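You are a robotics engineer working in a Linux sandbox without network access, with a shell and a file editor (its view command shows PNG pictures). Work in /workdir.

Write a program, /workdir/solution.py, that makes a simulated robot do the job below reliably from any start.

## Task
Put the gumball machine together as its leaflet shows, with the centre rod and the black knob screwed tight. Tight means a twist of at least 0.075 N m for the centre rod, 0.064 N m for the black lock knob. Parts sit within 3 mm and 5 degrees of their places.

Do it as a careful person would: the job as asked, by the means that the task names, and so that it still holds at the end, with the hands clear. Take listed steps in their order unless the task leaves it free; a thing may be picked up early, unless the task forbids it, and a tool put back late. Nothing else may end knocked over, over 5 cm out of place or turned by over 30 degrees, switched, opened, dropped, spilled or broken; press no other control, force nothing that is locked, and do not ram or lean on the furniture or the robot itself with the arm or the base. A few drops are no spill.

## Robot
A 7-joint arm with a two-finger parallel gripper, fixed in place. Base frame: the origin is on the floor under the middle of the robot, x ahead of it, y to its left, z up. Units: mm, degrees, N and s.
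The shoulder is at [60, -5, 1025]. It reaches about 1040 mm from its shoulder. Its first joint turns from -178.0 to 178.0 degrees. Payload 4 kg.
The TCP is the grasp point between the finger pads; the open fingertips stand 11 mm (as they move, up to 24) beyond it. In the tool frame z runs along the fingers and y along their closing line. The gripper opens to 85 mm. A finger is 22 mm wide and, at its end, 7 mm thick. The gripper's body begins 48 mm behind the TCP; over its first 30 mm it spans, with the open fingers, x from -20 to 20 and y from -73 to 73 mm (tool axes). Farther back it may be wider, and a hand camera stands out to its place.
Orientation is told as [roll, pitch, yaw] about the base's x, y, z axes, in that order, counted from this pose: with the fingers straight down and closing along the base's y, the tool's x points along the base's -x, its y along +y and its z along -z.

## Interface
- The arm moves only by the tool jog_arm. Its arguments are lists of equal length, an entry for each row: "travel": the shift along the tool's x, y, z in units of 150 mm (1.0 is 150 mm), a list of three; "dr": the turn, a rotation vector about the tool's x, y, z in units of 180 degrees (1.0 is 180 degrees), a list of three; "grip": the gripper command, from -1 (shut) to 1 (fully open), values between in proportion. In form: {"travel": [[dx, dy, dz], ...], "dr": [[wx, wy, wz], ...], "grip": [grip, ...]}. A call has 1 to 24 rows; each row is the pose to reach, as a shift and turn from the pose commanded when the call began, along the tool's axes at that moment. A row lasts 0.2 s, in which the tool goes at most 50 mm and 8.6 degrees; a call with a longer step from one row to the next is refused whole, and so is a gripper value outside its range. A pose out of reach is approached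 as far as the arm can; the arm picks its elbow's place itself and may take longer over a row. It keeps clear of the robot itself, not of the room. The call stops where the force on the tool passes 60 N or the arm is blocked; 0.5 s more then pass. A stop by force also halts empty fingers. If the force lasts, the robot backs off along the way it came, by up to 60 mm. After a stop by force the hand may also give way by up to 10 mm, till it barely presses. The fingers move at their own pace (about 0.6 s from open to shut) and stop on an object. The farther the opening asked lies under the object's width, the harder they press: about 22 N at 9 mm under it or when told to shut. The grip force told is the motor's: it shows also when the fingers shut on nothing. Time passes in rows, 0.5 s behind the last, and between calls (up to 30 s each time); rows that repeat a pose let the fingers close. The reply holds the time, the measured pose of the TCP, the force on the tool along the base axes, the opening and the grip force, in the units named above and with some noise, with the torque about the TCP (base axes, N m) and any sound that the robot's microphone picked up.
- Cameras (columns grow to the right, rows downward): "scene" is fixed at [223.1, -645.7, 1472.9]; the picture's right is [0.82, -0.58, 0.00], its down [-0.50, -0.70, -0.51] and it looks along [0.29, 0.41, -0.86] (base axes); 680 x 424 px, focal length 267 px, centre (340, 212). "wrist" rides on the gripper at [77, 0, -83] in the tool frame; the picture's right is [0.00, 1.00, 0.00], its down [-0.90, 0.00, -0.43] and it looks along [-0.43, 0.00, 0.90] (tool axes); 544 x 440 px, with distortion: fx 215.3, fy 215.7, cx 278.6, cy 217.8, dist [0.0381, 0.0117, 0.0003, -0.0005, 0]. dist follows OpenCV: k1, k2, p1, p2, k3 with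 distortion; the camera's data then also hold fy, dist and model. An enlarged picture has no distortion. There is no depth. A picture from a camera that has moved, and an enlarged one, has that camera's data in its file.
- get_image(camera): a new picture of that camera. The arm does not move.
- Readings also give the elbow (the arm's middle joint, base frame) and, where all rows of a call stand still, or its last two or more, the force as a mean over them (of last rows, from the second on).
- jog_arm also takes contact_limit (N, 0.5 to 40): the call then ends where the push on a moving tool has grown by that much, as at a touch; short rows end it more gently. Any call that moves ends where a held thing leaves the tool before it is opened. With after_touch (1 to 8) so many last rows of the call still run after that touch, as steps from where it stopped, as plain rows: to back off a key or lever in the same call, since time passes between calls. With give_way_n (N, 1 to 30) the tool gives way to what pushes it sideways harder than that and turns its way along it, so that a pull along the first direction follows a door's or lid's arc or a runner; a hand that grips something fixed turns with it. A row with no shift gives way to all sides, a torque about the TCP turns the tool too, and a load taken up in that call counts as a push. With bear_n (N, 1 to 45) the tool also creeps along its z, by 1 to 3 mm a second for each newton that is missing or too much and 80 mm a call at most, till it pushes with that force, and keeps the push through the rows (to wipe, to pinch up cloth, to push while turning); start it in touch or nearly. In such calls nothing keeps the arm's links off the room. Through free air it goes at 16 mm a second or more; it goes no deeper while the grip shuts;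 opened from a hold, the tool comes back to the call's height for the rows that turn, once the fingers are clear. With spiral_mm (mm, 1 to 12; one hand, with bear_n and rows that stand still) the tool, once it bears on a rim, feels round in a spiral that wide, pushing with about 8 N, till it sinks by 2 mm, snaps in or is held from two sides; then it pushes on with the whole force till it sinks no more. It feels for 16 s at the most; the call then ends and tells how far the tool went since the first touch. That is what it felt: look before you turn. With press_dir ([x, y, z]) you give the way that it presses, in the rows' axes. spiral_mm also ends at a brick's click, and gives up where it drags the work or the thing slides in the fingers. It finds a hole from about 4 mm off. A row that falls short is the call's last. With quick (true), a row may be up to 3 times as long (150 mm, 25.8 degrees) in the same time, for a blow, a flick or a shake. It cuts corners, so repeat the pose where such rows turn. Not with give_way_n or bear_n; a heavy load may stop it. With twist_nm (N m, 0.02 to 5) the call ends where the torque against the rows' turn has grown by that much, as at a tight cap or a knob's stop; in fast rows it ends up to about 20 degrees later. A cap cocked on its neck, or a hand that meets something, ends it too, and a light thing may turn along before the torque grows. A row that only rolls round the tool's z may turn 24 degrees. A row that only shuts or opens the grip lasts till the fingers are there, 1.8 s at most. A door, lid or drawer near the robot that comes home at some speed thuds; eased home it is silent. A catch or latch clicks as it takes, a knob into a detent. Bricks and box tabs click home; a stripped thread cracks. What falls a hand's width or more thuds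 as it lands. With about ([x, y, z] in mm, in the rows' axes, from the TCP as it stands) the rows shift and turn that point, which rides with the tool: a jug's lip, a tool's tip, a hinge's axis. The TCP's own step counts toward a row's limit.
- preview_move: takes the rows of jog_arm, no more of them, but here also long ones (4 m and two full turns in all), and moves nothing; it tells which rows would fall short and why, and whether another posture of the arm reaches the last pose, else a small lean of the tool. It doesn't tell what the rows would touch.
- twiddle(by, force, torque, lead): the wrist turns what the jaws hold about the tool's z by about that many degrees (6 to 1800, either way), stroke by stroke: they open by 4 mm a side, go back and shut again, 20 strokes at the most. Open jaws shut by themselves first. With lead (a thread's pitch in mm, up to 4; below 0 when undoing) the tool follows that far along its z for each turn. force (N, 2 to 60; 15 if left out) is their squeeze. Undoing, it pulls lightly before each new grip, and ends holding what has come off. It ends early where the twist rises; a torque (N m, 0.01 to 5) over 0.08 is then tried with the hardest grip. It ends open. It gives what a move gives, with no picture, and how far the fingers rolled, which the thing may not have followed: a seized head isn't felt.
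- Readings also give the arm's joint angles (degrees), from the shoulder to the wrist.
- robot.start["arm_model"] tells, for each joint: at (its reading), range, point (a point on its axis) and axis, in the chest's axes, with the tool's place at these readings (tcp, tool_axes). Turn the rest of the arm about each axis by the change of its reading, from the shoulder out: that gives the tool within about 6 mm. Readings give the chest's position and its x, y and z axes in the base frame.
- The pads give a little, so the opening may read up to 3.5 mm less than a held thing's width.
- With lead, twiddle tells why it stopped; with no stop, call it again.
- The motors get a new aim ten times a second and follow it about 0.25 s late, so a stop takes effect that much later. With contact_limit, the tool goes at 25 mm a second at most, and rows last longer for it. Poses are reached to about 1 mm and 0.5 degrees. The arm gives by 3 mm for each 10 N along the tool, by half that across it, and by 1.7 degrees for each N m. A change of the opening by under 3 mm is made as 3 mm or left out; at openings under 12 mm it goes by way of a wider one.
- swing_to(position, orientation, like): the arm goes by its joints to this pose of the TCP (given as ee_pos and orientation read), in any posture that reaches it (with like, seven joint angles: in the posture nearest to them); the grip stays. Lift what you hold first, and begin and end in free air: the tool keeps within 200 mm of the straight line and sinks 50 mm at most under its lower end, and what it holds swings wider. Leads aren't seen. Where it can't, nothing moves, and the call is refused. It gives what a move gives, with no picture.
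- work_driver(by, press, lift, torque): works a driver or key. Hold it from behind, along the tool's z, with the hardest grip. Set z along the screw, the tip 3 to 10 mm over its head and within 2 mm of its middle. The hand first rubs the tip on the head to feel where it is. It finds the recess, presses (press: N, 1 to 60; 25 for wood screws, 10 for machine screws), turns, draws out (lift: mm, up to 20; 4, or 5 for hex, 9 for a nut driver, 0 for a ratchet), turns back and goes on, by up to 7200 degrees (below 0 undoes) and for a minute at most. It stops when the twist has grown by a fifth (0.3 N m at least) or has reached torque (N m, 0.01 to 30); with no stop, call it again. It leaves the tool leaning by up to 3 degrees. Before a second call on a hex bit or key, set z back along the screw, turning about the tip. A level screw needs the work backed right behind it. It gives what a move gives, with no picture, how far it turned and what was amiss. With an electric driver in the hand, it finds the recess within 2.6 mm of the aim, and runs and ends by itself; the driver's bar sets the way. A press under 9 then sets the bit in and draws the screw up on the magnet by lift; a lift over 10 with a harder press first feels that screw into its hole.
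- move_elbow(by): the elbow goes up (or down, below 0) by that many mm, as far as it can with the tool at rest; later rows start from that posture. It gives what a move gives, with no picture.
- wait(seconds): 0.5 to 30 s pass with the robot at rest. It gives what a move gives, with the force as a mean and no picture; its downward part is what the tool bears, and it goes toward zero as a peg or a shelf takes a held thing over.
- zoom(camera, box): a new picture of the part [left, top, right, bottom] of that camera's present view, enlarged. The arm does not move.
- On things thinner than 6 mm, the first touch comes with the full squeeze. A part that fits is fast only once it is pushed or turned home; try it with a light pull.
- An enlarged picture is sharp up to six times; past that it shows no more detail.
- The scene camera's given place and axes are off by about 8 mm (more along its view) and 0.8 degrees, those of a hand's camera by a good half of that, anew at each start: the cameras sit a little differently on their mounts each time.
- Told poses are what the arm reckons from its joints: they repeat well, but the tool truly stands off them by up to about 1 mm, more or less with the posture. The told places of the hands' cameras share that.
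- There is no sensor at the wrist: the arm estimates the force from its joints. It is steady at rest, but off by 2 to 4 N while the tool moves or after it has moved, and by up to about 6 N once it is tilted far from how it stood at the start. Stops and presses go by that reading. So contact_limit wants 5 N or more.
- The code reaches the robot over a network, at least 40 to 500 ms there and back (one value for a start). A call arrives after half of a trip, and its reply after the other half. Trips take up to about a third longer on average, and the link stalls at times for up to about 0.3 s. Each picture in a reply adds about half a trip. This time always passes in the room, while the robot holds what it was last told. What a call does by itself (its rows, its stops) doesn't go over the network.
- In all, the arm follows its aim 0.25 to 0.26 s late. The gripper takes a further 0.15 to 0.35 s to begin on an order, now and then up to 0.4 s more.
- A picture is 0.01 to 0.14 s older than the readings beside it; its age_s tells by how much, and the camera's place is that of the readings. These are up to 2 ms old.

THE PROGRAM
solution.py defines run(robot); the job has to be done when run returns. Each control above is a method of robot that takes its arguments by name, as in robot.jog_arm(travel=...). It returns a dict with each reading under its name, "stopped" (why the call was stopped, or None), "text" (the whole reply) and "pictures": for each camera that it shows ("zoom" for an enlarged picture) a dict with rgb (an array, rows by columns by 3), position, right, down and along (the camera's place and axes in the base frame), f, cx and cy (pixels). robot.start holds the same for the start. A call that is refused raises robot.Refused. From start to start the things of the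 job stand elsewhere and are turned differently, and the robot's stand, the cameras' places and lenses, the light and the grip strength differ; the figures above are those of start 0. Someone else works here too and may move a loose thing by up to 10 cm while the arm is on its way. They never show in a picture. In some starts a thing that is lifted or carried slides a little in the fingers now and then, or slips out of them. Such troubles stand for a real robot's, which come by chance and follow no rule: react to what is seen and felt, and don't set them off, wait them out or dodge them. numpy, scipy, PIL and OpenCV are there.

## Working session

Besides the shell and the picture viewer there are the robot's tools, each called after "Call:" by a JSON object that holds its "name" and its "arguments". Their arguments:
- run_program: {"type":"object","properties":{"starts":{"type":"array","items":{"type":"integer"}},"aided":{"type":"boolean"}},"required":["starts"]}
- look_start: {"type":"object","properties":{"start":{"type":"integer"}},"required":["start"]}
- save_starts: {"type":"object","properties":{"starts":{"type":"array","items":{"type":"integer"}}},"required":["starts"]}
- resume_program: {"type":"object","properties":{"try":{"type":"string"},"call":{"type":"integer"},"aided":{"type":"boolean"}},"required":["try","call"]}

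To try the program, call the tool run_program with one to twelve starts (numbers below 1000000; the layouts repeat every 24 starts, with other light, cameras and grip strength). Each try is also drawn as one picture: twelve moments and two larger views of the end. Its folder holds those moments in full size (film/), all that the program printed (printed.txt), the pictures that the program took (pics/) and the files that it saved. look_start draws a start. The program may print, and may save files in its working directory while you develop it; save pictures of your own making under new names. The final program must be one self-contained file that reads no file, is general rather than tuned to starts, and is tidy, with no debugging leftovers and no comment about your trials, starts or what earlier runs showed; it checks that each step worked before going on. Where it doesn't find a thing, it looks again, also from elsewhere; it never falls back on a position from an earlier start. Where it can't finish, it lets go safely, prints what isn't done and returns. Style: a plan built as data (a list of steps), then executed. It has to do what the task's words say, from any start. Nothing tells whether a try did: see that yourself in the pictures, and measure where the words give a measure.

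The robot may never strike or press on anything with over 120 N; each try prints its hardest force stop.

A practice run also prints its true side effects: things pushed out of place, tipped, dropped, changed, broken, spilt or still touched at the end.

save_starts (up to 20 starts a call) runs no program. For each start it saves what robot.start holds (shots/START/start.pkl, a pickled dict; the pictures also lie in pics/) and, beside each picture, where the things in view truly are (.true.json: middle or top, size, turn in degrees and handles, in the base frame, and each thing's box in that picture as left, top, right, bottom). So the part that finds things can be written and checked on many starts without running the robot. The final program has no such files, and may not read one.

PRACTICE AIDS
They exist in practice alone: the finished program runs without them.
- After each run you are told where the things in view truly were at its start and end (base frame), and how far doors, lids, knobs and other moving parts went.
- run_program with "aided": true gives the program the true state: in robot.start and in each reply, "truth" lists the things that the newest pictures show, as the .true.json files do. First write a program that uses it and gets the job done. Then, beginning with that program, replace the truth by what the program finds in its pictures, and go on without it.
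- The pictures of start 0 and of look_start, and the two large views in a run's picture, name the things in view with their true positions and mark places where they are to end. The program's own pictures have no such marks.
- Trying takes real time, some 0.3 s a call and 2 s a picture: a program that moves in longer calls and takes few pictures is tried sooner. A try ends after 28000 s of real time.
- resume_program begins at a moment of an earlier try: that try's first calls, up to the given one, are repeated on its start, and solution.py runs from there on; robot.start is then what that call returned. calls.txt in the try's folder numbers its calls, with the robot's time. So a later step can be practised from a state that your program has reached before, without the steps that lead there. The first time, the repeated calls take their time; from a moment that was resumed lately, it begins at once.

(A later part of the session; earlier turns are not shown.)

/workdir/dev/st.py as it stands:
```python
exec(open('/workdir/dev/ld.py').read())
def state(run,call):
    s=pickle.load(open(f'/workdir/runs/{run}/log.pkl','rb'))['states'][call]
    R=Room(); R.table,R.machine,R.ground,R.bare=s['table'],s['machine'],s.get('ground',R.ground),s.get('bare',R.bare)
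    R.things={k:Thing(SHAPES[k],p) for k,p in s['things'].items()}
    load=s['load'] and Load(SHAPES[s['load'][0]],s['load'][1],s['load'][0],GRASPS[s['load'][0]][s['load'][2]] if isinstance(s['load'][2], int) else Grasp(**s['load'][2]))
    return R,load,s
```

Call:
{"name": "run_program", "arguments": {"starts": [96,98,99,101,105,107,109,112,97,102,103,110]}}

```text
start 96: the program ran to its end; ended at 2110 s after 750 calls; force stops 0; side effects: none; picture: runs/045_start96/film.png
truly, at the start (base frame, mm): red machine body middle [435.0, -524.0, 804.0], turned -134.0 degrees; gumball chute middle [241.0, -520.0, 761.0], turned -135.0 degrees; coin mechanism middle [349.0, -456.0, 762.0], turned 84.0 degrees; red hopper middle [537.0, -261.0, 756.0], turned -136.0 degrees; white dosing wheel middle [271.0, -719.0, 755.0], turned -135.0 degrees; silver brush plate middle [182.0, -624.0, 751.0], turned -135.0 degrees; clear globe middle [655.0, -394.0, 796.0], turned 172.0 degrees; red globe lid middle [347.0, -612.0, 757.0], turned -62.0 degrees; centre rod middle [540.0, -429.0, 812.0], turned -136.0 degrees; black lock knob middle [439.0, -315.0, 753.0], turned 93.0 degrees; grey parts tray middle [569.0, -352.0, 749.0], turned -136.0 degrees; orange t-shirt middle [816.0, -190.0, 766.0], its own corners (two of the hem, then the upper outer ends) [[833.0, -183.0, 741.0], [768.0, -166.0, 741.0], [727.0, -156.0, 745.0], [914.0, -195.0, 741.0]], the middle of its top edge [734.0, -109.0, 741.0], 24% lying open
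truly, at the end (base frame, mm): red machine body middle [435.0, -524.0, 804.0], turned -134.0 degrees; gumball chute middle [392.0, -482.0, 769.0], turned -134.0 degrees; coin mechanism middle [392.0, -482.0, 810.0], turned -134.0 degrees; red hopper middle [438.0, -525.0, 847.0], turned -166.0 degrees; white dosing wheel middle [438.0, -525.0, 850.0], turned -134.0 degrees; silver brush plate middle [438.0, -526.0, 856.0], turned -134.0 degrees; clear globe middle [438.0, -525.0, 903.0], turned 143.0 degrees; red globe lid middle [437.0, -526.0, 962.0], turned -61.0 degrees; black lock knob middle [438.0, -526.0, 986.0], turned 80.0 degrees
truly, parts that move: drawer lock key turns from 0 (shut) to 90 (open) degrees: 0 at the start, 0 to 0 on the way, 0 at the end; cash drawer slides from 0 (shut) to 270 (open) mm: 108 at the start, 108 to 108 on the way, 108 at the end
[263] SOUND ['heard: thud']
Setback: DROP centre rod.
[467] SHOW found centre rod [ 440.5 -522.3  936.7] lean 0.0
Setback: the centre rod is not where it was.
[604] SHOW found centre rod [ 538.9 -392.6  804.2] lean 30.0
The machine is put together.
FINISHED
real 3655 cpu 851 MB 268

start 98: the program ran to its end; ended at 2530 s after 861 calls; force stops 0; side effects: none; picture: runs/045_start98/film.png
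truly, at the start (base frame, mm): red machine body middle [376.0, -442.0, 804.0], turned -139.0 degrees; gumball chute middle [211.0, -476.0, 761.0], turned -137.0 degrees; coin mechanism middle [270.0, -538.0, 767.0], turned -137.0 degrees; red hopper middle [482.0, -206.0, 756.0], turned -133.0 degrees; white dosing wheel middle [235.0, -676.0, 755.0], turned -137.0 degrees; silver brush plate middle [149.0, -578.0, 751.0], turned -137.0 degrees; clear globe middle [611.0, -329.0, 796.0], turned -137.0 degrees; red globe lid middle [327.0, -584.0, 757.0], turned -34.0 degrees; centre rod middle [494.0, -374.0, 812.0], turned -133.0 degrees; black lock knob middle [369.0, -275.0, 753.0], turned 29.0 degrees; grey parts tray middle [520.0, -295.0, 749.0], turned -133.0 degrees; orange t-shirt middle [780.0, -155.0, 766.0], its own corners (two of the hem, then the upper outer ends) [[798.0, -148.0, 741.0], [733.0, -131.0, 741.0], [692.0, -120.0, 745.0], [878.0, -159.0, 741.0]], the middle of its top edge [698.0, -74.0, 741.0], 24% lying open
truly, at the end (base frame, mm): red machine body middle [376.0, -442.0, 804.0], turned -139.0 degrees; gumball chute middle [336.0, -398.0, 769.0], turned -139.0 degrees; coin mechanism middle [336.0, -398.0, 810.0], turned -139.0 degrees; red hopper middle [378.0, -445.0, 847.0], turned -168.0 degrees; white dosing wheel middle [378.0, -445.0, 850.0], turned -139.0 degrees; silver brush plate middle [377.0, -445.0, 856.0], turned -139.0 degrees; clear globe middle [611.0, -329.0, 796.0], turned -137.0 degrees; centre rod middle [378.0, -445.0, 930.0], turned 10.0 degrees; black lock knob middle [372.0, -268.0, 753.0], turned 26.0 degrees; grey parts tray middle [238.0, -604.0, 748.0], turned -137.0 degrees; grey parts tray middle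 [520.0, -295.0, 749.0], turned -133.0 degrees; gumball machine leaflet middle [541.0, -720.0, 873.0], turned -136.0 degrees
Setback: DROP centre rod.
Setback: the centre rod was not found.
Setback: the centre rod was not found.
[796] SHOW found centre rod [ 406.8 -296.2  757.7] lean 86.8
", line 2318, in call
    if time.time() - _T0 > 4200: raise KeyboardInterrupt("dev time cap")
                                 ^^^^^^^^^^^^^^^^^^^^^^^^^^^^^^^^^^^^^^^
KeyboardInterrupt: dev time cap

real 4202 cpu 1541 MB 302

start 99: the program ran to its end; ended at 2187 s after 766 calls; force stops 0; side effects: none; picture: runs/045_start99/film.png
truly, at the start (base frame, mm): red machine body middle [458.0, -502.0, 804.0], turned -136.0 degrees; gumball chute middle [223.0, -508.0, 761.0], turned 32.0 degrees; coin mechanism middle [337.0, -617.0, 766.0], turned 48.0 degrees; red hopper middle [542.0, -252.0, 756.0], turned -135.0 degrees; white dosing wheel middle [263.0, -719.0, 755.0], turned -137.0 degrees; silver brush plate middle [177.0, -622.0, 751.0], turned -137.0 degrees; clear globe middle [666.0, -349.0, 796.0], turned 94.0 degrees; red globe lid middle [409.0, -680.0, 758.0], turned 84.0 degrees; centre rod middle [548.0, -421.0, 812.0], turned -135.0 degrees; black lock knob middle [523.0, -384.0, 753.0], turned 82.0 degrees; grey parts tray middle [266.0, -647.0, 748.0], turned -137.0 degrees
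truly, at the end (base frame, mm): red machine body middle [458.0, -502.0, 804.0], turned -136.0 degrees; gumball chute middle [416.0, -460.0, 769.0], turned -136.0 degrees; coin mechanism middle [416.0, -459.0, 810.0], turned -136.0 degrees; red hopper middle [460.0, -504.0, 847.0], turned -167.0 degrees; white dosing wheel middle [460.0, -504.0, 850.0], turned -137.0 degrees; silver brush plate middle [459.0, -504.0, 856.0], turned -137.0 degrees; clear globe middle [459.0, -504.0, 903.0], turned 76.0 degrees; red globe lid middle [459.0, -505.0, 962.0], turned 98.0 degrees; black lock knob middle [460.0, -504.0, 986.0], turned -30.0 degrees
truly, parts that move: drawer lock key turns from 0 (shut) to 90 (open) degrees: 0 at the start, 0 to 0 on the way, 0 at the end
Setback: the coin mechanism is not where it was.
[128] SHOW found coin mechanism [ 319.9 -639.9  766.2] lean 7.2
[146] STOP jog_arm stopped in row 7: the held thing left the tool; the commande F [0.8, 0.
Setback: the arm stopped on its way (stopped in row 7: the held thing left the tool; the commanded pose is now the measured one).
[158] SHOW found coin mechanism [ 319.9 -640.1  767.7] lean 7.4
Setback: DROP centre rod.
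[527] SHOW found centre rod [ 586.1 -526.6  762. ] lean 90.8
[632] SHOW found globe [ 688.6 -388.3  796.7] lean 0.0
[709] SHOW found knob [ 546.6 -428.5  753. ] lean 0.0
The machine is put together.
FINISHED
real 3545 cpu 625 MB 258

start 101: the program ran to its end; ended at 1093 s after 382 calls; force stops 0; side effects: none; picture: runs/045_start101/film.png
truly, at the start (base frame, mm): red machine body middle [372.0, -449.0, 804.0], turned -124.0 degrees; gumball chute middle [170.0, -449.0, 761.0], turned -135.0 degrees; coin mechanism middle [243.0, -387.0, 762.0], turned -17.0 degrees; red hopper middle [460.0, -163.0, 756.0], turned -138.0 degrees; white dosing wheel middle [205.0, -673.0, 755.0], turned -45.0 degrees; silver brush plate middle [144.0, -569.0, 751.0], turned -131.0 degrees; clear globe middle [561.0, -275.0, 796.0], turned -138.0 degrees; red globe lid middle [303.0, -581.0, 757.0], turned -135.0 degrees; centre rod middle [457.0, -332.0, 812.0], turned -138.0 degrees; black lock knob middle [413.0, -306.0, 753.0], turned -34.0 degrees; grey parts tray middle [202.0, -576.0, 748.0], turned -135.0 degrees
truly, at the end (base frame, mm): red machine body middle [372.0, -449.0, 804.0], turned -124.0 degrees; gumball chute middle [322.0, -416.0, 769.0], turned -124.0 degrees; coin mechanism middle [323.0, -416.0, 810.0], turned -124.0 degrees; red hopper middle [374.0, -451.0, 847.0], turned -173.0 degrees; white dosing wheel middle [374.0, -450.0, 850.0], turned -4.0 degrees; silver brush plate middle [374.0, -450.0, 856.0], turned -124.0 degrees; clear globe middle [374.0, -451.0, 903.0], turned -157.0 degrees; red globe lid middle [375.0, -451.0, 962.0], turned -123.0 degrees; black lock knob middle [375.0, -451.0, 986.0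], turned -127.0 degrees; grey parts tray middle [490.0, -255.0, 749.0], turned -138.0 degrees; grey parts tray middle [202.0, -576.0, 748.0], turned -135.0 degrees
truly, parts that move: drawer lock key turns from 0 (shut) to 90 (open) degrees: 0 at the start, 0 to 0 on the way, 0 at the end
Setback: DROP centre rod.
[242] SHOW found centre rod [ 456.7 -331.8  811.1] lean 0.0
The machine is put together.
FINISHED
real 1615 cpu 71 MB 203

start 105: the program ran to its end; ended at 1237 s after 454 calls; force stops 0; side effects: none; picture: runs/045_start105/film.png
truly, at the start (base frame, mm): red machine body middle [396.0, -467.0, 804.0], turned -135.0 degrees; gumball chute middle [324.0, -367.0, 757.0], turned 114.0 degrees; coin mechanism middle [441.0, -568.0, 762.0], turned -90.0 degrees; red hopper middle [510.0, -208.0, 756.0], turned -139.0 degrees; white dosing wheel middle [256.0, -707.0, 755.0], turned -136.0 degrees; silver brush plate middle [168.0, -610.0, 751.0], turned -136.0 degrees; clear globe middle [609.0, -321.0, 796.0], turned -139.0 degrees; red globe lid middle [323.0, -603.0, 757.0], turned 103.0 degrees; centre rod middle [505.0, -376.0, 812.0], turned -139.0 degrees; black lock knob middle [530.0, -418.0, 753.0], turned 179.0 degrees; grey parts tray middle [538.0, -300.0, 749.0], turned -139.0 degrees
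truly, at the end (base frame, mm): red machine body middle [396.0, -467.0, 804.0], turned -135.0 degrees; gumball chute middle [353.0, -425.0, 769.0], turned -135.0 degrees; coin mechanism middle [354.0, -425.0, 810.0], turned -135.0 degrees; red hopper middle [398.0, -469.0, 847.0], turned -168.0 degrees; white dosing wheel middle [398.0, -469.0, 850.0], turned -135.0 degrees; silver brush plate middle [399.0, -469.0, 856.0], turned -136.0 degrees; clear globe middle [398.0, -469.0, 903.0], turned -169.0 degrees; red globe lid middle [398.0, -469.0, 962.0], turned 104.0 degrees; black lock knob middle [398.0, -469.0, 986.0], turned 105.0 degrees; grey parts tray middle [538.0, -300.0, 749.0], turned -139.0 degrees
Setback: DROP centre rod.
[320] SHOW found centre rod [ 503.4 -379.3  803.1] lean 0.0
The machine is put together.
FINISHED
real 1997 cpu 136 MB 212

start 107: the program ran to its end; ended at 950 s after 403 calls; force stops 0; side effects: none; picture: runs/045_start107/film.png
truly, at the start (base frame, mm): red machine body middle [410.0, -492.0, 804.0], turned -132.0 degrees; gumball chute middle [317.0, -341.0, 757.0], turned 161.0 degrees; coin mechanism middle [253.0, -513.0, 766.0], turned -154.0 degrees; red hopper middle [511.0, -218.0, 756.0], turned -136.0 degrees; white dosing wheel middle [217.0, -668.0, 755.0], turned -42.0 degrees; silver brush plate middle [118.0, -581.0, 751.0], turned -122.0 degrees; clear globe middle [615.0, -326.0, 796.0], turned -136.0 degrees; red globe lid middle [325.0, -599.0, 757.0], turned 1.0 degrees; centre rod middle [514.0, -386.0, 812.0], turned -136.0 degrees; black lock knob middle [482.0, -347.0, 753.0], turned -169.0 degrees
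truly, at the end (base frame, mm): red machine body middle [410.0, -492.0, 804.0], turned -132.0 degrees; gumball chute middle [365.0, -452.0, 769.0], turned -132.0 degrees; coin mechanism middle [365.0, -452.0, 810.0], turned -132.0 degrees; red hopper middle [412.0, -495.0, 847.0], turned -165.0 degrees; white dosing wheel middle [412.0, -495.0, 850.0], turned -12.0 degrees; silver brush plate middle [412.0, -495.0, 856.0], turned -133.0 degrees; clear globe middle [412.0, -494.0, 903.0], turned -158.0 degrees; red globe lid middle [412.0, -494.0, 962.0], turned 4.0 degrees; black lock knob middle [412.0, -494.0, 986.0], turned 167.0 degrees; grey parts tray middle [543.0, -309.0, 749.0], turned -136.0 degrees
truly, parts that move: drawer lock key turns from 0 (shut) to 90 (open) degrees: 0 at the start, 0 to 0 on the way, 0 at the end
Setback: DROP centre rod.
[242] SHOW found centre rod [ 513.1 -386.5  810. ] lean 0.0
[290] STOP jog_arm stopped in row 6: the held thing left the tool; the commande F [0.5, -0
Setback: the arm stopped on its way (stopped in row 6: the held thing left the tool; the commanded pose is now the measured one).
[301] SHOW found globe [ 614.2 -326.9  796.4] lean 0.0
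The machine is put together.
FINISHED
real 1616 cpu 91 MB 206

start 109: the program ran to its end; ended at 1090 s after 445 calls; force stops 0; side effects: none; picture: runs/045_start109/film.png
truly, at the start (base frame, mm): red machine body middle [314.0, -525.0, 804.0], turned -141.0 degrees; gumball chute middle [237.0, -388.0, 757.0], turned 136.0 degrees; coin mechanism middle [160.0, -580.0, 767.0], turned -135.0 degrees; red hopper middle [403.0, -249.0, 756.0], turned -135.0 degrees; white dosing wheel middle [114.0, -720.0, 755.0], turned -53.0 degrees; silver brush plate middle [40.0, -624.0, 751.0], turned -135.0 degrees; clear globe middle [494.0, -364.0, 796.0], turned -143.0 degrees; red globe lid middle [277.0, -672.0, 758.0], turned 60.0 degrees; centre rod middle [410.0, -418.0, 812.0], turned -135.0 degrees; black lock knob middle [288.0, -298.0, 753.0], turned -72.0 degrees; grey parts tray middle [131.0, -647.0, 748.0], turned -135.0 degrees; grey parts tray middle [438.0, -340.0, 749.0], turned -135.0 degrees
truly, at the end (base frame, mm): red machine body middle [314.0, -525.0, 804.0], turned -141.0 degrees; gumball chute middle [276.0, -478.0, 769.0], turned -141.0 degrees; coin mechanism middle [277.0, -478.0, 810.0], turned -141.0 degrees; red hopper middle [317.0, -527.0, 847.0], turned -157.0 degrees; white dosing wheel middle [317.0, -527.0, 850.0], turned -21.0 degrees; silver brush plate middle [317.0, -526.0, 856.0], turned -142.0 degrees; clear globe middle [316.0, -526.0, 903.0], turned -150.0 degrees; red globe lid middle [316.0, -527.0, 962.0], turned 68.0 degrees; black lock knob middle [316.0, -527.0, 986.0], turned -81.0 degrees; grey parts tray middle [438.0, -340.0, 749.0], turned -135.0 degrees
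truly, parts that move: drawer lock key turns from 0 (shut) to 90 (open) degrees: 0 at the start, 0 to 0 on the way, 0 at the end
Setback: DROP centre rod.
[245] SHOW found centre rod [ 411.9 -418.5  810.3] lean 0.0
Setback: DROP knob.
[379] SHOW found knob [ 288.7 -298.   751.6] lean 0.0
The machine is put together.
FINISHED
real 1782 cpu 82 MB 206

start 112: the program ran to its end; ended at 2445 s after 840 calls; force stops 0; side effects: none; picture: runs/045_start112/film.png
truly, at the start (base frame, mm): red machine body middle [402.0, -530.0, 804.0], turned -141.0 degrees; gumball chute middle [348.0, -690.0, 761.0], turned 35.0 degrees; coin mechanism middle [299.0, -427.0, 762.0], turned -113.0 degrees; red hopper middle [473.0, -247.0, 756.0], turned -135.0 degrees; white dosing wheel middle [221.0, -761.0, 755.0], turned 119.0 degrees; silver brush plate middle [89.0, -628.0, 751.0], turned -165.0 degrees; clear globe middle [580.0, -353.0, 796.0], turned -135.0 degrees; red globe lid middle [292.0, -631.0, 757.0], turned 134.0 degrees; centre rod middle [479.0, -415.0, 812.0], turned -135.0 degrees; black lock knob middle [541.0, -478.0, 753.0], turned 31.0 degrees; grey parts tray middle [508.0, -337.0, 749.0], turned -135.0 degrees
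truly, at the end (base frame, mm): red machine body middle [401.0, -530.0, 804.0], turned -141.0 degrees; gumball chute middle [364.0, -483.0, 769.0], turned -142.0 degrees; coin mechanism middle [365.0, -483.0, 810.0], turned -141.0 degrees; red hopper middle [403.0, -533.0, 847.0], turned -171.0 degrees; white dosing wheel middle [403.0, -533.0, 850.0], turned 99.0 degrees; silver brush plate middle [403.0, -533.0, 856.0], turned -142.0 degrees; clear globe middle [403.0, -532.0, 903.0], turned -156.0 degrees; red globe lid middle [404.0, -533.0, 962.0], turned 158.0 degrees; black lock knob middle [403.0, -533.0, 986.0], turned -53.0 degrees; grey parts tray middle [508.0, -337.0, 749.0], turned -135.0 degrees
truly, parts that move: drawer lock key turns from 0 (shut) to 90 (open) degrees: 0 at the start, 0 to 0 on the way, 0 at the end; cash drawer slides from 0 (shut) to 270 (open) mm: 108 at the start, 108 to 108 on the way, 108 at the end
Setback: DROP centre rod.
[463] SHOW found centre rod [ 562.  -436.2  752.1] lean 88.5
Setback: the globe cannot be set aside.
[655] SHOW found centre rod [ 564.1 -434.9  753.4] lean 89.5
The machine is put together.
FINISHED
real 4003 cpu 956 MB 285

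start 97: the program ran to its end; ended at 1580 s after 678 calls; force stops 0; side effects: none; picture: runs/045_start97/film.png
truly, at the start (base frame, mm): red machine body middle [298.0, -568.0, 804.0], turned -142.0 degrees; gumball chute middle [86.0, -553.0, 761.0], turned 32.0 degrees; coin mechanism middle [156.0, -622.0, 767.0], turned -134.0 degrees; red hopper middle [366.0, -286.0, 756.0], turned 54.0 degrees; white dosing wheel middle [155.0, -801.0, 755.0], turned 42.0 degrees; silver brush plate middle [38.0, -669.0, 751.0], turned -134.0 degrees; clear globe middle [469.0, -431.0, 796.0], turned -140.0 degrees; red globe lid middle [230.0, -692.0, 757.0], turned -134.0 degrees; centre rod middle [379.0, -453.0, 812.0], turned -139.0 degrees; black lock knob middle [417.0, -515.0, 753.0], turned -80.0 degrees; orange t-shirt middle [639.0, -225.0, 766.0], its own corners (two of the hem, then the upper outer ends) [[657.0, -218.0, 741.0], [591.0, -201.0, 741.0], [550.0, -191.0, 745.0], [737.0, -230.0, 741.0]], the middle of its top edge [557.0, -144.0, 741.0], 24% lying open; grey parts tray middle [413.0, -377.0, 749.0], turned -139.0 degrees; yellow plug middle [768.0, -100.0, 748.0], turned -135.0 degrees
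truly, at the end (base frame, mm): red machine body middle [298.0, -568.0, 804.0], turned -142.0 degrees; gumball chute middle [260.0, -521.0, 769.0], turned -142.0 degrees; coin mechanism middle [260.0, -521.0, 810.0], turned -142.0 degrees; red hopper middle [300.0, -570.0, 847.0], turned 27.0 degrees; white dosing wheel middle [299.0, -570.0, 850.0], turned 99.0 degrees; silver brush plate middle [300.0, -570.0, 856.0], turned -142.0 degrees; clear globe middle [300.0, -570.0, 903.0], turned -108.0 degrees; red globe lid middle [299.0, -571.0, 962.0], turned 144.0 degrees; centre rod middle [300.0, -570.0, 923.0], turned -131.0 degrees; black lock knob middle [300.0, -570.0, 986.0], turned -168.0 degrees; grey parts tray middle [413.0, -377.0, 749.0], turned -139.0 degrees
truly, parts that move: drawer lock key turns from 0 (shut) to 90 (open) degrees: 0 at the start, 0 to 0 on the way, 0 at the end
Setback: the fingers did not get hold of the chute.
Setback: DROP chute.
[130] SHOW found chute [ 194. -433.  748.] lean 144.2
[272] STOP jog_arm stopped in row 4: the held thing left the tool; the commande F [-0.7, -
Setback: the arm stopped on its way (stopped in row 4: the held thing left the tool; the commanded pose is now the measured one).
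[283] SHOW found hopper [ 361.7 -306.8  755.8] lean 0.0
Setback: the hopper is not where it was.
[302] SHOW found hopper [ 339.6 -365.   755.9] lean 0.0
[354] STOP jog_arm stopped in row 6: the held thing left the tool; the commande F [0.2, -0
Setback: the arm stopped on its way (stopped in row 6: the held thing left the tool; the commanded pose is now the measured one).
[365] SHOW found dosing wheel [ 283.  -555.3  869.8] lean 13.9
[479] STOP jog_arm stopped in row 22: the held thing left the tool; the command F [-0.8, -
[479] SOUND ['heard: thud']
Setback: the arm stopped on its way (stopped in row 22: the held thing left the tool; the commanded pose is now the measured one).
[490] SHOW found globe [ 299.6 -570.1  927.6] lean 0.0
Setback: the fingers did not get hold of the globe.
Setback: the fingers did not get hold of the globe.
Setback: the fingers did not get hold of the globe.
Setback: the fingers did not get hold of the globe.
Setback: the fingers did not get hold of the globe.
Setback: the globe is not where it was.
[574] SHOW found globe [ 299.8 -569.9  904. ] lean 0.0
Setback: DROP knob.
[643] SHOW found knob [ 417.1 -515.8  752.7] lean 0.0
The machine is put together.
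FINISHED
real 2505 cpu 259 MB 216

start 102: the program ran to its end; ended at 1110 s after 462 calls; force stops 0; side effects: none; picture: runs/045_start102/film.png
truly, at the start (base frame, mm): red machine body middle [380.0, -590.0, 804.0], turned 30.0 degrees; gumball chute middle [280.0, -455.0, 757.0], turned -55.0 degrees; coin mechanism middle [217.0, -487.0, 762.0], turned 156.0 degrees; red hopper middle [472.0, -350.0, 756.0], turned -47.0 degrees; white dosing wheel middle [179.0, -754.0, 755.0], turned -40.0 degrees; silver brush plate middle [83.0, -641.0, 751.0], turned -163.0 degrees; clear globe middle [571.0, -457.0, 796.0], turned -135.0 degrees; red globe lid middle [267.0, -687.0, 757.0], turned -135.0 degrees; centre rod middle [468.0, -473.0, 812.0], turned -136.0 degrees; black lock knob middle [412.0, -433.0, 753.0], turned 141.0 degrees; grey parts tray middle [166.0, -682.0, 748.0], turned -135.0 degrees
truly, at the end (base frame, mm): red machine body middle [358.0, -556.0, 804.0], turned -176.0 degrees; gumball chute middle [354.0, -496.0, 769.0], turned -176.0 degrees; coin mechanism middle [355.0, -497.0, 810.0], turned -176.0 degrees; red hopper middle [359.0, -559.0, 847.0], turned -73.0 degrees; white dosing wheel middle [359.0, -560.0, 850.0], turned -56.0 degrees; silver brush plate middle [358.0, -560.0, 856.0], turned -177.0 degrees; clear globe middle [359.0, -559.0, 903.0], turned -151.0 degrees; red globe lid middle [358.0, -559.0, 962.0], turned -117.0 degrees; black lock knob middle [358.0, -559.0, 986.0], turned 70.0 degrees; grey parts tray middle [498.0, -396.0, 749.0], turned -136.0 degrees
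truly, parts that move: drawer lock key turns from 0 (shut) to 90 (open) degrees: 0 at the start, 0 to 0 on the way, 0 at the end
Setback: DROP coin mechanism.
[161] SHOW found coin mechanism [ 221.1 -481.1  761.9] lean 7.0
Setback: DROP globe.
[357] SHOW found globe [ 566.4 -452.5  795.6] lean 0.0
The machine is put together.
FINISHED
real 1856 cpu 144 MB 206

start 103: the program ran to its end; ended at 985 s after 453 calls; force stops 0; side effects: none; picture: runs/045_start103/film.png
truly, at the start (base frame, mm): red machine body middle [300.0, -572.0, 804.0], turned -141.0 degrees; gumball chute middle [92.0, -586.0, 761.0], turned 53.0 degrees; coin mechanism middle [210.0, -433.0, 762.0], turned -158.0 degrees; red hopper middle [384.0, -324.0, 756.0], turned -1.0 degrees; white dosing wheel middle [170.0, -817.0, 755.0], turned -86.0 degrees; silver brush plate middle [40.0, -695.0, 751.0], turned -135.0 degrees; clear globe middle [523.0, -437.0, 796.0], turned 173.0 degrees; red globe lid middle [246.0, -713.0, 758.0], turned 180.0 degrees; centre rod middle [402.0, -484.0, 812.0], turned -136.0 degrees; black lock knob middle [445.0, -527.0, 753.0], turned -59.0 degrees; orange t-shirt middle [674.0, -261.0, 766.0], its own corners (two of the hem, then the upper outer ends) [[692.0, -254.0, 741.0], [627.0, -237.0, 741.0], [586.0, -226.0, 745.0], [772.0, -265.0, 741.0]], the middle of its top edge [592.0, -180.0, 741.0], 24% lying open; grey parts tray middle [431.0, -406.0, 749.0], turned -136.0 degrees; yellow plug middle [803.0, -136.0, 748.0], turned -135.0 degrees; yellow lead middle [817.0, -73.0, 743.0]
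truly, at the end (base frame, mm): red machine body middle [300.0, -572.0, 804.0], turned -141.0 degrees; gumball chute middle [262.0, -525.0, 769.0], turned -141.0 degrees; coin mechanism middle [262.0, -525.0, 810.0], turned -141.0 degrees; red hopper middle [302.0, -573.0, 847.0], turned -23.0 degrees; white dosing wheel middle [301.0, -573.0, 850.0], turned -21.0 degrees; silver brush plate middle [302.0, -574.0, 856.0], turned -142.0 degrees; clear globe middle [302.0, -574.0, 903.0], turned 152.0 degrees; red globe lid middle [301.0, -574.0, 962.0], turned -173.0 degrees; black lock knob middle [302.0, -574.0, 986.0], turned -70.0 degrees; grey parts tray middle [431.0, -406.0, 749.0], turned -136.0 degrees
Setback: the fingers did not get hold of the chute.
[209] SOUND ['heard: thud']
Setback: DROP dosing wheel.
[220] SHOW found dosing wheel [ 169.4 -804.   755. ] lean 0.0
[407] SOUND ['heard: thud']
Setback: DROP knob.
[418] SHOW found knob [ 443.6 -526.5  752.5] lean 0.0
The machine is put together.
FINISHED
real 1632 cpu 71 MB 213

start 110: the program ran to its end; ended at 1151 s after 509 calls; force stops 0; side effects: none; picture: runs/045_start110/film.png
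truly, at the start (base frame, mm): red machine body middle [241.0, -458.0, 804.0], turned 41.0 degrees; gumball chute middle [231.0, -626.0, 761.0], turned -15.0 degrees; coin mechanism middle [143.0, -540.0, 766.0], turned -2.0 degrees; red hopper middle [415.0, -263.0, 756.0], turned -140.0 degrees; white dosing wheel middle [183.0, -714.0, 755.0], turned -147.0 degrees; silver brush plate middle [7.0, -607.0, 751.0], turned 19.0 degrees; clear globe middle [511.0, -378.0, 796.0], turned -140.0 degrees; red globe lid middle [382.0, -572.0, 753.0], turned -128.0 degrees; centre rod middle [406.0, -431.0, 812.0], turned -140.0 degrees; black lock knob middle [378.0, -390.0, 753.0], turned -126.0 degrees; grey parts tray middle [126.0, -632.0, 748.0], turned -134.0 degrees
truly, at the end (base frame, mm): red machine body middle [253.0, -455.0, 804.0], turned 161.0 degrees; red hopper middle [253.0, -457.0, 847.0], turned -172.0 degrees; white dosing wheel middle [253.0, -457.0, 850.0], turned -79.0 degrees; silver brush plate middle [253.0, -457.0, 856.0], turned 161.0 degrees; clear globe middle [253.0, -458.0, 903.0], turned -159.0 degrees; red globe lid middle [252.0, -458.0, 962.0], turned -137.0 degrees; black lock knob middle [252.0, -458.0, 986.0], turned -145.0 degrees; grey parts tray middle [441.0, -356.0, 749.0], turned -140.0 degrees
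truly, parts that move: drawer lock key turns from 0 (shut) to 90 (open) degrees: 0 at the start, 0 to 0 on the way, 0 at the end
[115] SOUND ['heard: thud']
Setback: DROP chute.
[126] SHOW found chute [ 106.3 -618.4  761.7] lean 4.4
Setback: DROP lid.
[441] SHOW found lid [ 377.1 -570.5  753.1] lean 0.0
The machine is put together.
FINISHED
real 1929 cpu 130 MB 207
```

```bash
cd /workdir; for s in 96 112; do echo "## $s"; grep -E "fallen|SETB|SHOW|aside|grasp|closed" runs/045_start$s/log.txt | awk '/DROP/{f=1} f' | cut -c1-112 | head -62; done
```

```text
## 96
[263] SETBACK DROP centre rod
[275] fallen centr sup 0.26 seen 1.00 d [ 3.5  3.5 77.2] rot [-0.8 -2.3 82.4]
[285] fallen centr sup 0.19 seen 1.00 d [-45.9 -70.7  29.2] rot [-55.2 -45.9  21.3]
[291] fallen centr sup 0.27 seen 1.00 d [-25.5  89.9  66.2] rot [  19.3 -175.6  -20.1]
[297] fallen centr sup 0.18 seen 1.00 d [-1.5 12.8 -1.4] rot [ 0.  -2.4 -6.3]
[303] fallen centr sup 0.21 seen 1.00 d [43.9 -0.1 43.8] rot [-129.6   28.9  -40.3]
[309] fallen centr sup 0.21 seen 0.71 d [-84.6  67.6  15.3] rot [ 91.9 -34.9 -39.4]
[315] fallen centr sup 0.16 seen 0.72 d [60.1 31.1 12. ] rot [ 25.6 107.7  77.5]
[321] fallen centr sup 0.19 seen 1.00 d [11.  44.  56.1] rot [-74.5 140.7 -50.1]
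[327] fallen centr sup 0.21 seen 1.00 d [-28.9  63.2  29.6] rot [ 74.3 -18.1 -43.6]
[345] fallen centr sup 0.17 seen 1.00 d [-52.  -66.4  27.1] rot [ -66.1  118.8 -101.2]
[381] fallen centr sup 0.17 seen 1.00 d [-64.3  -1.7  19. ] rot [-72.5  31.6 -40.1]
[395] fallen centr sup 0.26 seen 1.00 d [ 5.1 64.1 25.2] rot [ 75.7 -31.1 -36.6]
[401] fallen centr sup 0.24 seen 1.00 d [18.2 23.5  8.6] rot [ 43.9 117.9  78. ]
[407] fallen centr sup 0.19 seen 1.00 d [-93.7 -18.5  60.4] rot [-14.9  18.8 -51.6]
[413] fallen centr sup 0.20 seen 0.94 d [-87.7   3.3  67.4] rot [ 102.  -130.7  -16.5]
[419] fallen centr sup 0.23 seen 1.00 d [-66.4  22.3  26. ] rot [ 25.7  85.5 103.2]
[425] fallen centr sup 0.18 seen 1.00 d [-0.4 74.9 37.8] rot [-50.9  27.2 -40.6]
[431] fallen centr sup 0.18 seen 1.00 d [-86.6  18.1   8. ] rot [85.8 34.3 31.2]
[437] fallen centr sup 0.18 seen 1.00 d [-51.7  29.5  19.6] rot [ 68.   81.2 129.3]
[443] fallen centr sup 0.18 seen 1.00 d [66.7 46.3 63.8] rot [119.4 132.1   3.8]
[449] fallen centr sup 0.20 seen 1.00 d [ 74.  -11.8  21.6] rot [ 76.8 -37.9 -35.7]
[455] fallen centr sup 0.00 seen 0.00 d [ 0.   0.  62.5] rot [0. 0. 0.]
[461] fallen centr sup 0.16 seen 1.00 d [12.4 75.3 61.5] rot [-131.2  106.5  -15.8]
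[467] fallen centr sup 0.00 seen 0.00 d [ 0.   0.  62.5] rot [0. 0. 0.]
[467] SHOW found centre rod [ 440.5 -522.3  936.7] lean 0.0
[467] grasp 8.0 roll 1.6 tilt 18.0
[470] SETBACK the centre rod is not where it was
[476] fallen centr sup 0.28 seen 1.00 d [-2.8 -1.3 74.4] rot [155.7  87.9  -7.6]
[486] fallen centr sup 0.20 seen 0.42 d [-78.8  42.6  73.8] rot [23.8 20.2 51.5]
[492] fallen centr sup 0.17 seen 1.00 d [-43.3  49.8  28.8] rot [68.1 19.  48.5]
[498] fallen centr sup 0.13 seen 1.00 d [42.5 33.3 41.2] rot [-127.1   20.3  -17.1]
[504] fallen centr sup 0.17 seen 0.91 d [ 11.3 -52.   74.8] rot [147.4 -29.1  -7.6]
[510] fallen centr sup 0.20 seen 0.95 d [-104.2   26.2   23.9] rot [-53.7  52.2 -17.9]
[516] fallen centr sup 0.17 seen 1.00 d [25.4 32.7 48.9] rot [-48.4 -19.5  33.8]
[522] fallen centr sup 0.20 seen 1.00 d [-75.   -3.3  16.9] rot [-88.3 -38.7  25. ]
[558] fallen centr sup 0.20 seen 0.97 d [ -1.4 112.8  56.2] rot [ -8.7 172.7  48.5]
[572] fallen centr sup 0.19 seen 1.00 d [74.7 10.1 10.6] rot [ 50.2  99.8 106.2]
[586] fallen centr sup 0.21 seen 1.00 d [-6.9 54.7 60.7] rot [-164.6  -17.5   -1. ]
[592] fallen centr sup 0.10 seen 1.00 d [-83.9  31.1  14.3] rot [ 26.9 122.3  94.7]
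[598] fallen centr sup 0.42 seen 1.00 d [-27.1 -87.2  62.7] rot [-29.5  -7.4 -21. ]
[604] fallen centr sup 0.42 seen 1.00 d [0.5 0.4 1.2] rot [ -14.   -35.1 -128.8]
[604] SHOW found centre rod [ 538.9 -392.6  804.2] lean 30.0
[608] grasp 0.6 roll 18.0 tilt 4.0
[618] closed -0.3 off [ 0.8 -3.   5.5] False
[648] closed 0.1 off [ 0.   0.1 -0. ] False
[657] grasp 1.8 roll 3.5 tilt 12.0
[666] closed -0.3 off [ 0.8  0.6 -0.2] False
[690] grasp 1.7 roll -24.9 tilt 0.0
[699] closed -0.5 off [-0.3  0.1  0.2] False
[722] grasp 1.7 roll 9.0 tilt 0.0
[731] closed 0.2 off [ 0.1 -0.9  0.2] False
## 112
[270] SETBACK DROP centre rod
[281] fallen centr sup 0.21 seen 0.90 d [109.4  52.9  13.4] rot [82.1 35.8 19.8]
[287] fallen centr sup 0.28 seen 1.00 d [-2.7 29.  12.7] rot [90.4 12.6 42.8]
[293] fallen centr sup 0.22 seen 1.00 d [-16.5 -49.   64.6] rot [158.1 -44.3  -0.1]
[299] fallen centr sup 0.22 seen 1.00 d [-5.7 90.8 31.5] rot [-107.1   24.7  -35.8]
[305] fallen centr sup 0.17 seen 1.00 d [51.8  4.4 80. ] rot [ 13.1 -11.2 -97.3]
[311] fallen centr sup 0.15 seen 1.00 d [-83.8   5.5  23.4] rot [75.  31.3 39.3]
[317] fallen centr sup 0.21 seen 0.89 d [ 43.5 132.3  42.9] rot [-131.1   -0.     9.8]
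[355] fallen centr sup 0.27 seen 1.00 d [  7.4 -15.1  14.2] rot [93.3  8.7 42.7]
[367] fallen centr sup 0.13 seen 1.00 d [-75.8  36.5  56.8] rot [-109.6 -110.3    9.2]
[381] fallen centr sup 0.18 seen 1.00 d [-42.6  29.7  17.2] rot [ 82.2 -31.5 -35.8]
[387] fallen centr sup 0.10 seen 0.91 d [-37.3  47.2  60.2] rot [166.5  65.8   7.6]
[393] fallen centr sup 0.15 seen 1.00 d [-31.4  60.7  22. ] rot [-28.7  96.8 -96.4]
[399] fallen centr sup 0.16 seen 1.00 d [-59.4  33.   29.5] rot [24.6 75.6 98.5]
[405] fallen centr sup 0.16 seen 0.97 d [-69.3 -67.4  16.7] rot [-75.2  31.  -49.4]
[414] fallen centr sup 0.16 seen 1.00 d [-52.2 -34.7  65.4] rot [-13.9  13.4 -51. ]
[421] fallen centr sup 0.14 seen 1.00 d [-18.4  -2.   26.5] rot [97.8 44.5 35.9]
[427] fallen centr sup 0.15 seen 1.00 d [-31.7  46.4  54.8] rot [ 35.4 168.2  46.2]
[433] fallen centr sup 0.13 seen 1.00 d [-71.6  51.7  53.7] rot [-124.4  -91.3   12.4]
[439] fallen centr sup 0.00 seen 0.00 d [ 0.   0.  62.5] rot [0. 0. 0.]
[445] fallen centr sup 0.00 seen 0.00 d [ 0.   0.  62.5] rot [0. 0. 0.]
[451] fallen centr sup 0.26 seen 0.43 d [-26.2 117.7  52.3] rot [-138.8  -15.2  -19.4]
[457] fallen centr sup 0.29 seen 1.00 d [-61.2  37.2 -37.9] rot [78.6 37.  15.8]
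[463] fallen centr sup 0.26 seen 1.00 d [ 0.6  0.5 -0.5] rot [93.6 -0.1 50.4]
[463] SHOW found centre rod [ 562.  -436.2  752.1] lean 88.5
[476] SETBACK the globe cannot be set aside
[494] fallen centr sup 0.27 seen 1.00 d [-0.1  0.9 13.2] rot [ -59.9  106.4 -124.5]
[500] fallen centr sup 0.00 seen 0.00 d [ 0.   0.  62.5] rot [0. 0. 0.]
[506] fallen centr sup 0.15 seen 1.00 d [ 23.1 101.2  58.5] rot [-147.5   22.3   -0.6]
[512] fallen centr sup 0.23 seen 1.00 d [-15.5 -71.9  65.2] rot [152.8 -44.7   3. ]
[518] fallen centr sup 0.20 seen 0.92 d [100.9  27.7  35.2] rot [-52.3 129.  -75.3]
[524] fallen centr sup 0.31 seen 1.00 d [ 66.8 115.9  13.5] rot [ -53.4  105.2 -119.1]
[530] fallen centr sup 0.19 seen 1.00 d [ 1.  -2.4 -0.4] rot [-78.9 -55.    2.5]
[536] fallen centr sup 0.20 seen 1.00 d [  8.3 103.8  21.8] rot [ 66.2 -39.1 -19.1]
[572] fallen centr sup 0.28 seen 1.00 d [  8.  -15.2  14. ] rot [ -60.1  107.9 -124.4]
[587] fallen centr sup 0.17 seen 1.00 d [-79.3  27.8   7.7] rot [ 38.9 110.3  99. ]
[601] fallen centr sup 0.14 seen 1.00 d [35.7 14.  27.3] rot [-49.4 117.4 -79.9]
[607] fallen centr sup 0.16 seen 1.00 d [ 6.4 60.8 14.2] rot [-58.5 -58.9  65.3]
[613] fallen centr sup 0.13 seen 1.00 d [-10.4 -94.3  42.7] rot [-45.4 153.2 -67.4]
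[619] fallen centr sup 0.16 seen 1.00 d [-34.3  -3.4  26.4] rot [-72.7 -35.7  36.3]
[625] fallen centr sup 0.21 seen 1.00 d [-103.4    0.7   14.9] rot [19.3 89.9 86.5]
[631] fallen centr sup 0.18 seen 1.00 d [-84.9  13.6  17.1] rot [ 81.8 -53.5 -20.6]
[637] fallen centr sup 0.16 seen 1.00 d [50.4 73.9 16.4] rot [  34.8  -87.9 -109.7]
[643] fallen centr sup 0.15 seen 0.70 d [ 6.  10.4 83.7] rot [ -7.8 167.3 -14.7]
[649] fallen centr sup 0.00 seen 0.00 d [ 0.   0.  62.5] rot [0. 0. 0.]
[655] fallen centr sup 0.00 seen 0.00 d [ 0.   0.  62.5] rot [0. 0. 0.]
[655] SHOW found centre rod [ 564.1 -434.9  753.4] lean 89.5
[655] aside centre rod [  76.8 -648.   751.1] False lean 90.0 w 8 tilts 11.1 2.0 cost 6.0
[664] closed 0.0 off [ 0.2  0.7 -0.3] False
[680] grasp 5.7 roll 70.8 tilt 52.0
[689] closed -0.4 off [-0.1 -0.1  0.1] False
[729] closed -0.4 off [-0.1 -0.2  0.4] False
[738] grasp 1.5 roll 4.3 tilt 12.0
[747] closed 0.0 off [0.7 0.4 0.1] False
[774] grasp 0.6 roll -5.1 tilt 0.0
[783] closed -0.4 off [-0.4 -0.2  1.2] False
[809] grasp 2.0 roll 89.9 tilt 0.0
[818] closed -0.1 off [-0.5  0.4 -0.5] False
```

```bash
cd /workdir; cat dev/show.py dev/vw.py tmp/t.py; rm -f tmp/a.png; python3 dev/show.py 045_start112 355,463 3
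```

```text
exec(open('/workdir/dev/ld.py').read())
def loadlog(run):
    L=pickle.load(open(f'/workdir/runs/{run}/log.pkl','rb'))['log']
    for e in L:
        K=e['lens']; e['view']=View(dict(rgb=e['rgb'] if 'rgb' in e else cv2.imdecode(e['png'],1),f=K[0,0],fy=K[1,1],cx=K[0,2]+.5,cy=K[1,2]+.5),e['camera'],e['tool'],e['opening'])
        e['blinds']=[(SHAPES[k],p,m) for k,p,m in e['blinds']]
    return L
if __name__=='__main__' and len(sys.argv)>2:
    L=loadlog(sys.argv[1]); a=[int(x) for x in sys.argv[2].replace('-',',').split(',')]
    sel=[e for e in L if (a[0]<=e['call']<=a[1] if '-' in sys.argv[2] else e['call'] in a)]
    save([overlay(e['view'],[(SHAPES[e['name']] if e['name'] in SHAPES else machine_shape(e['name']),e['pose'])],text=f"{e['call']} {e['kind']} {e['name']}",blinds=e['blinds']) for e in sel],'tmp/a.png',int(sys.argv[3]) if len(sys.argv)>3 else 3)
exec(open('/workdir/dev/st.py').read().replace("exec(open('/workdir/dev/ld.py').read())","exec(open('/workdir/dev/show.py').read().split('if __name__')[0])"))
def _pic(run,call):
    calls=[int(l.split()[0]) for l in open(f'/workdir/runs/{run}/calls.txt') if l.split()[-1]=='zoom']
    if call not in calls: return None
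    f=sorted(glob.glob(f'/workdir/runs/{run}/pics/*_zoom.json'),key=lambda f:int(f.split('/')[-1].split('_')[0]))[calls.index(call)]
    d=json.load(open(f)); d['rgb']=cv2.imread(f[:-4]+'png')[...,::-1].copy(); return d
def views_of(run,a,b,opening=85):
    D=pickle.load(open(f'/workdir/runs/{run}/log.pkl','rb')); e=D['log'][0]; mount=list(D['states'].values())[0]['mount']
    told=inverse(e['tool'])@camera_pose(_pic(run,e['call'])); out=[]
    for c in range(a,b+1):
        p=_pic(run,c)
        if p:
            tool=camera_pose(p)@inverse(told); v=View(p,tool@mount,tool,opening); v.call=c; out.append(v)
    return out
exec(open('/workdir/dev/vw.py').read())
for spec in sys.argv[1:]:
    run,call,name=spec.split(':'); name=[k for k in SHAPES if k.endswith(name)][0]
    D=pickle.load(open(f'/workdir/runs/{run}/log.pkl','rb')); calls=sorted(D['states'])
    R=state(run,max(c for c in calls if c<=int(call)))[0]
    pose=[e for e in D['log'] if e['name']==name and e['call']<=int(call) and e['kind']=='sight'][-1]['pose']; R.things[name]=Thing(SHAPES[name],pose); P=Planner(R)
    d=lambda m: f"cost {m.cost:.1f} w {m.grasp.width} draw {m.grasp.drawback:.1f} tilts {m.grasp.tilt(pose):.0f} {m.grasp.tilt(m.stops[0]):.0f} lean {lean_of(m.stops[0]):.0f} nod {posture_for(pose@m.grasp.hand)[5]:.0f} {posture_for(m.stops[0]@m.grasp.hand)[5]:.0f} roll {roll_of(pose@m.grasp.hand):.0f} {roll_of(m.stops[0]@m.grasp.hand):.0f} at {place_of(m.stops[0]).round()}"
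    for k in range(3):
        t0=time.time(); m=P.fetching(step_for(name),P.movable())
        if m: print(spec,'SEAT',d(m),f'{time.time()-t0:.0f}s',P.in_the_way(m,name),flush=True); break
        m=P.setting_aside(name,()); print(spec,'PARK',m and d(m),f'{time.time()-t0:.0f}s',flush=True)
        if not m or lean_of(m.stops[0])<60: break
        pose=R.things[name].pose=m.stops[0]
```

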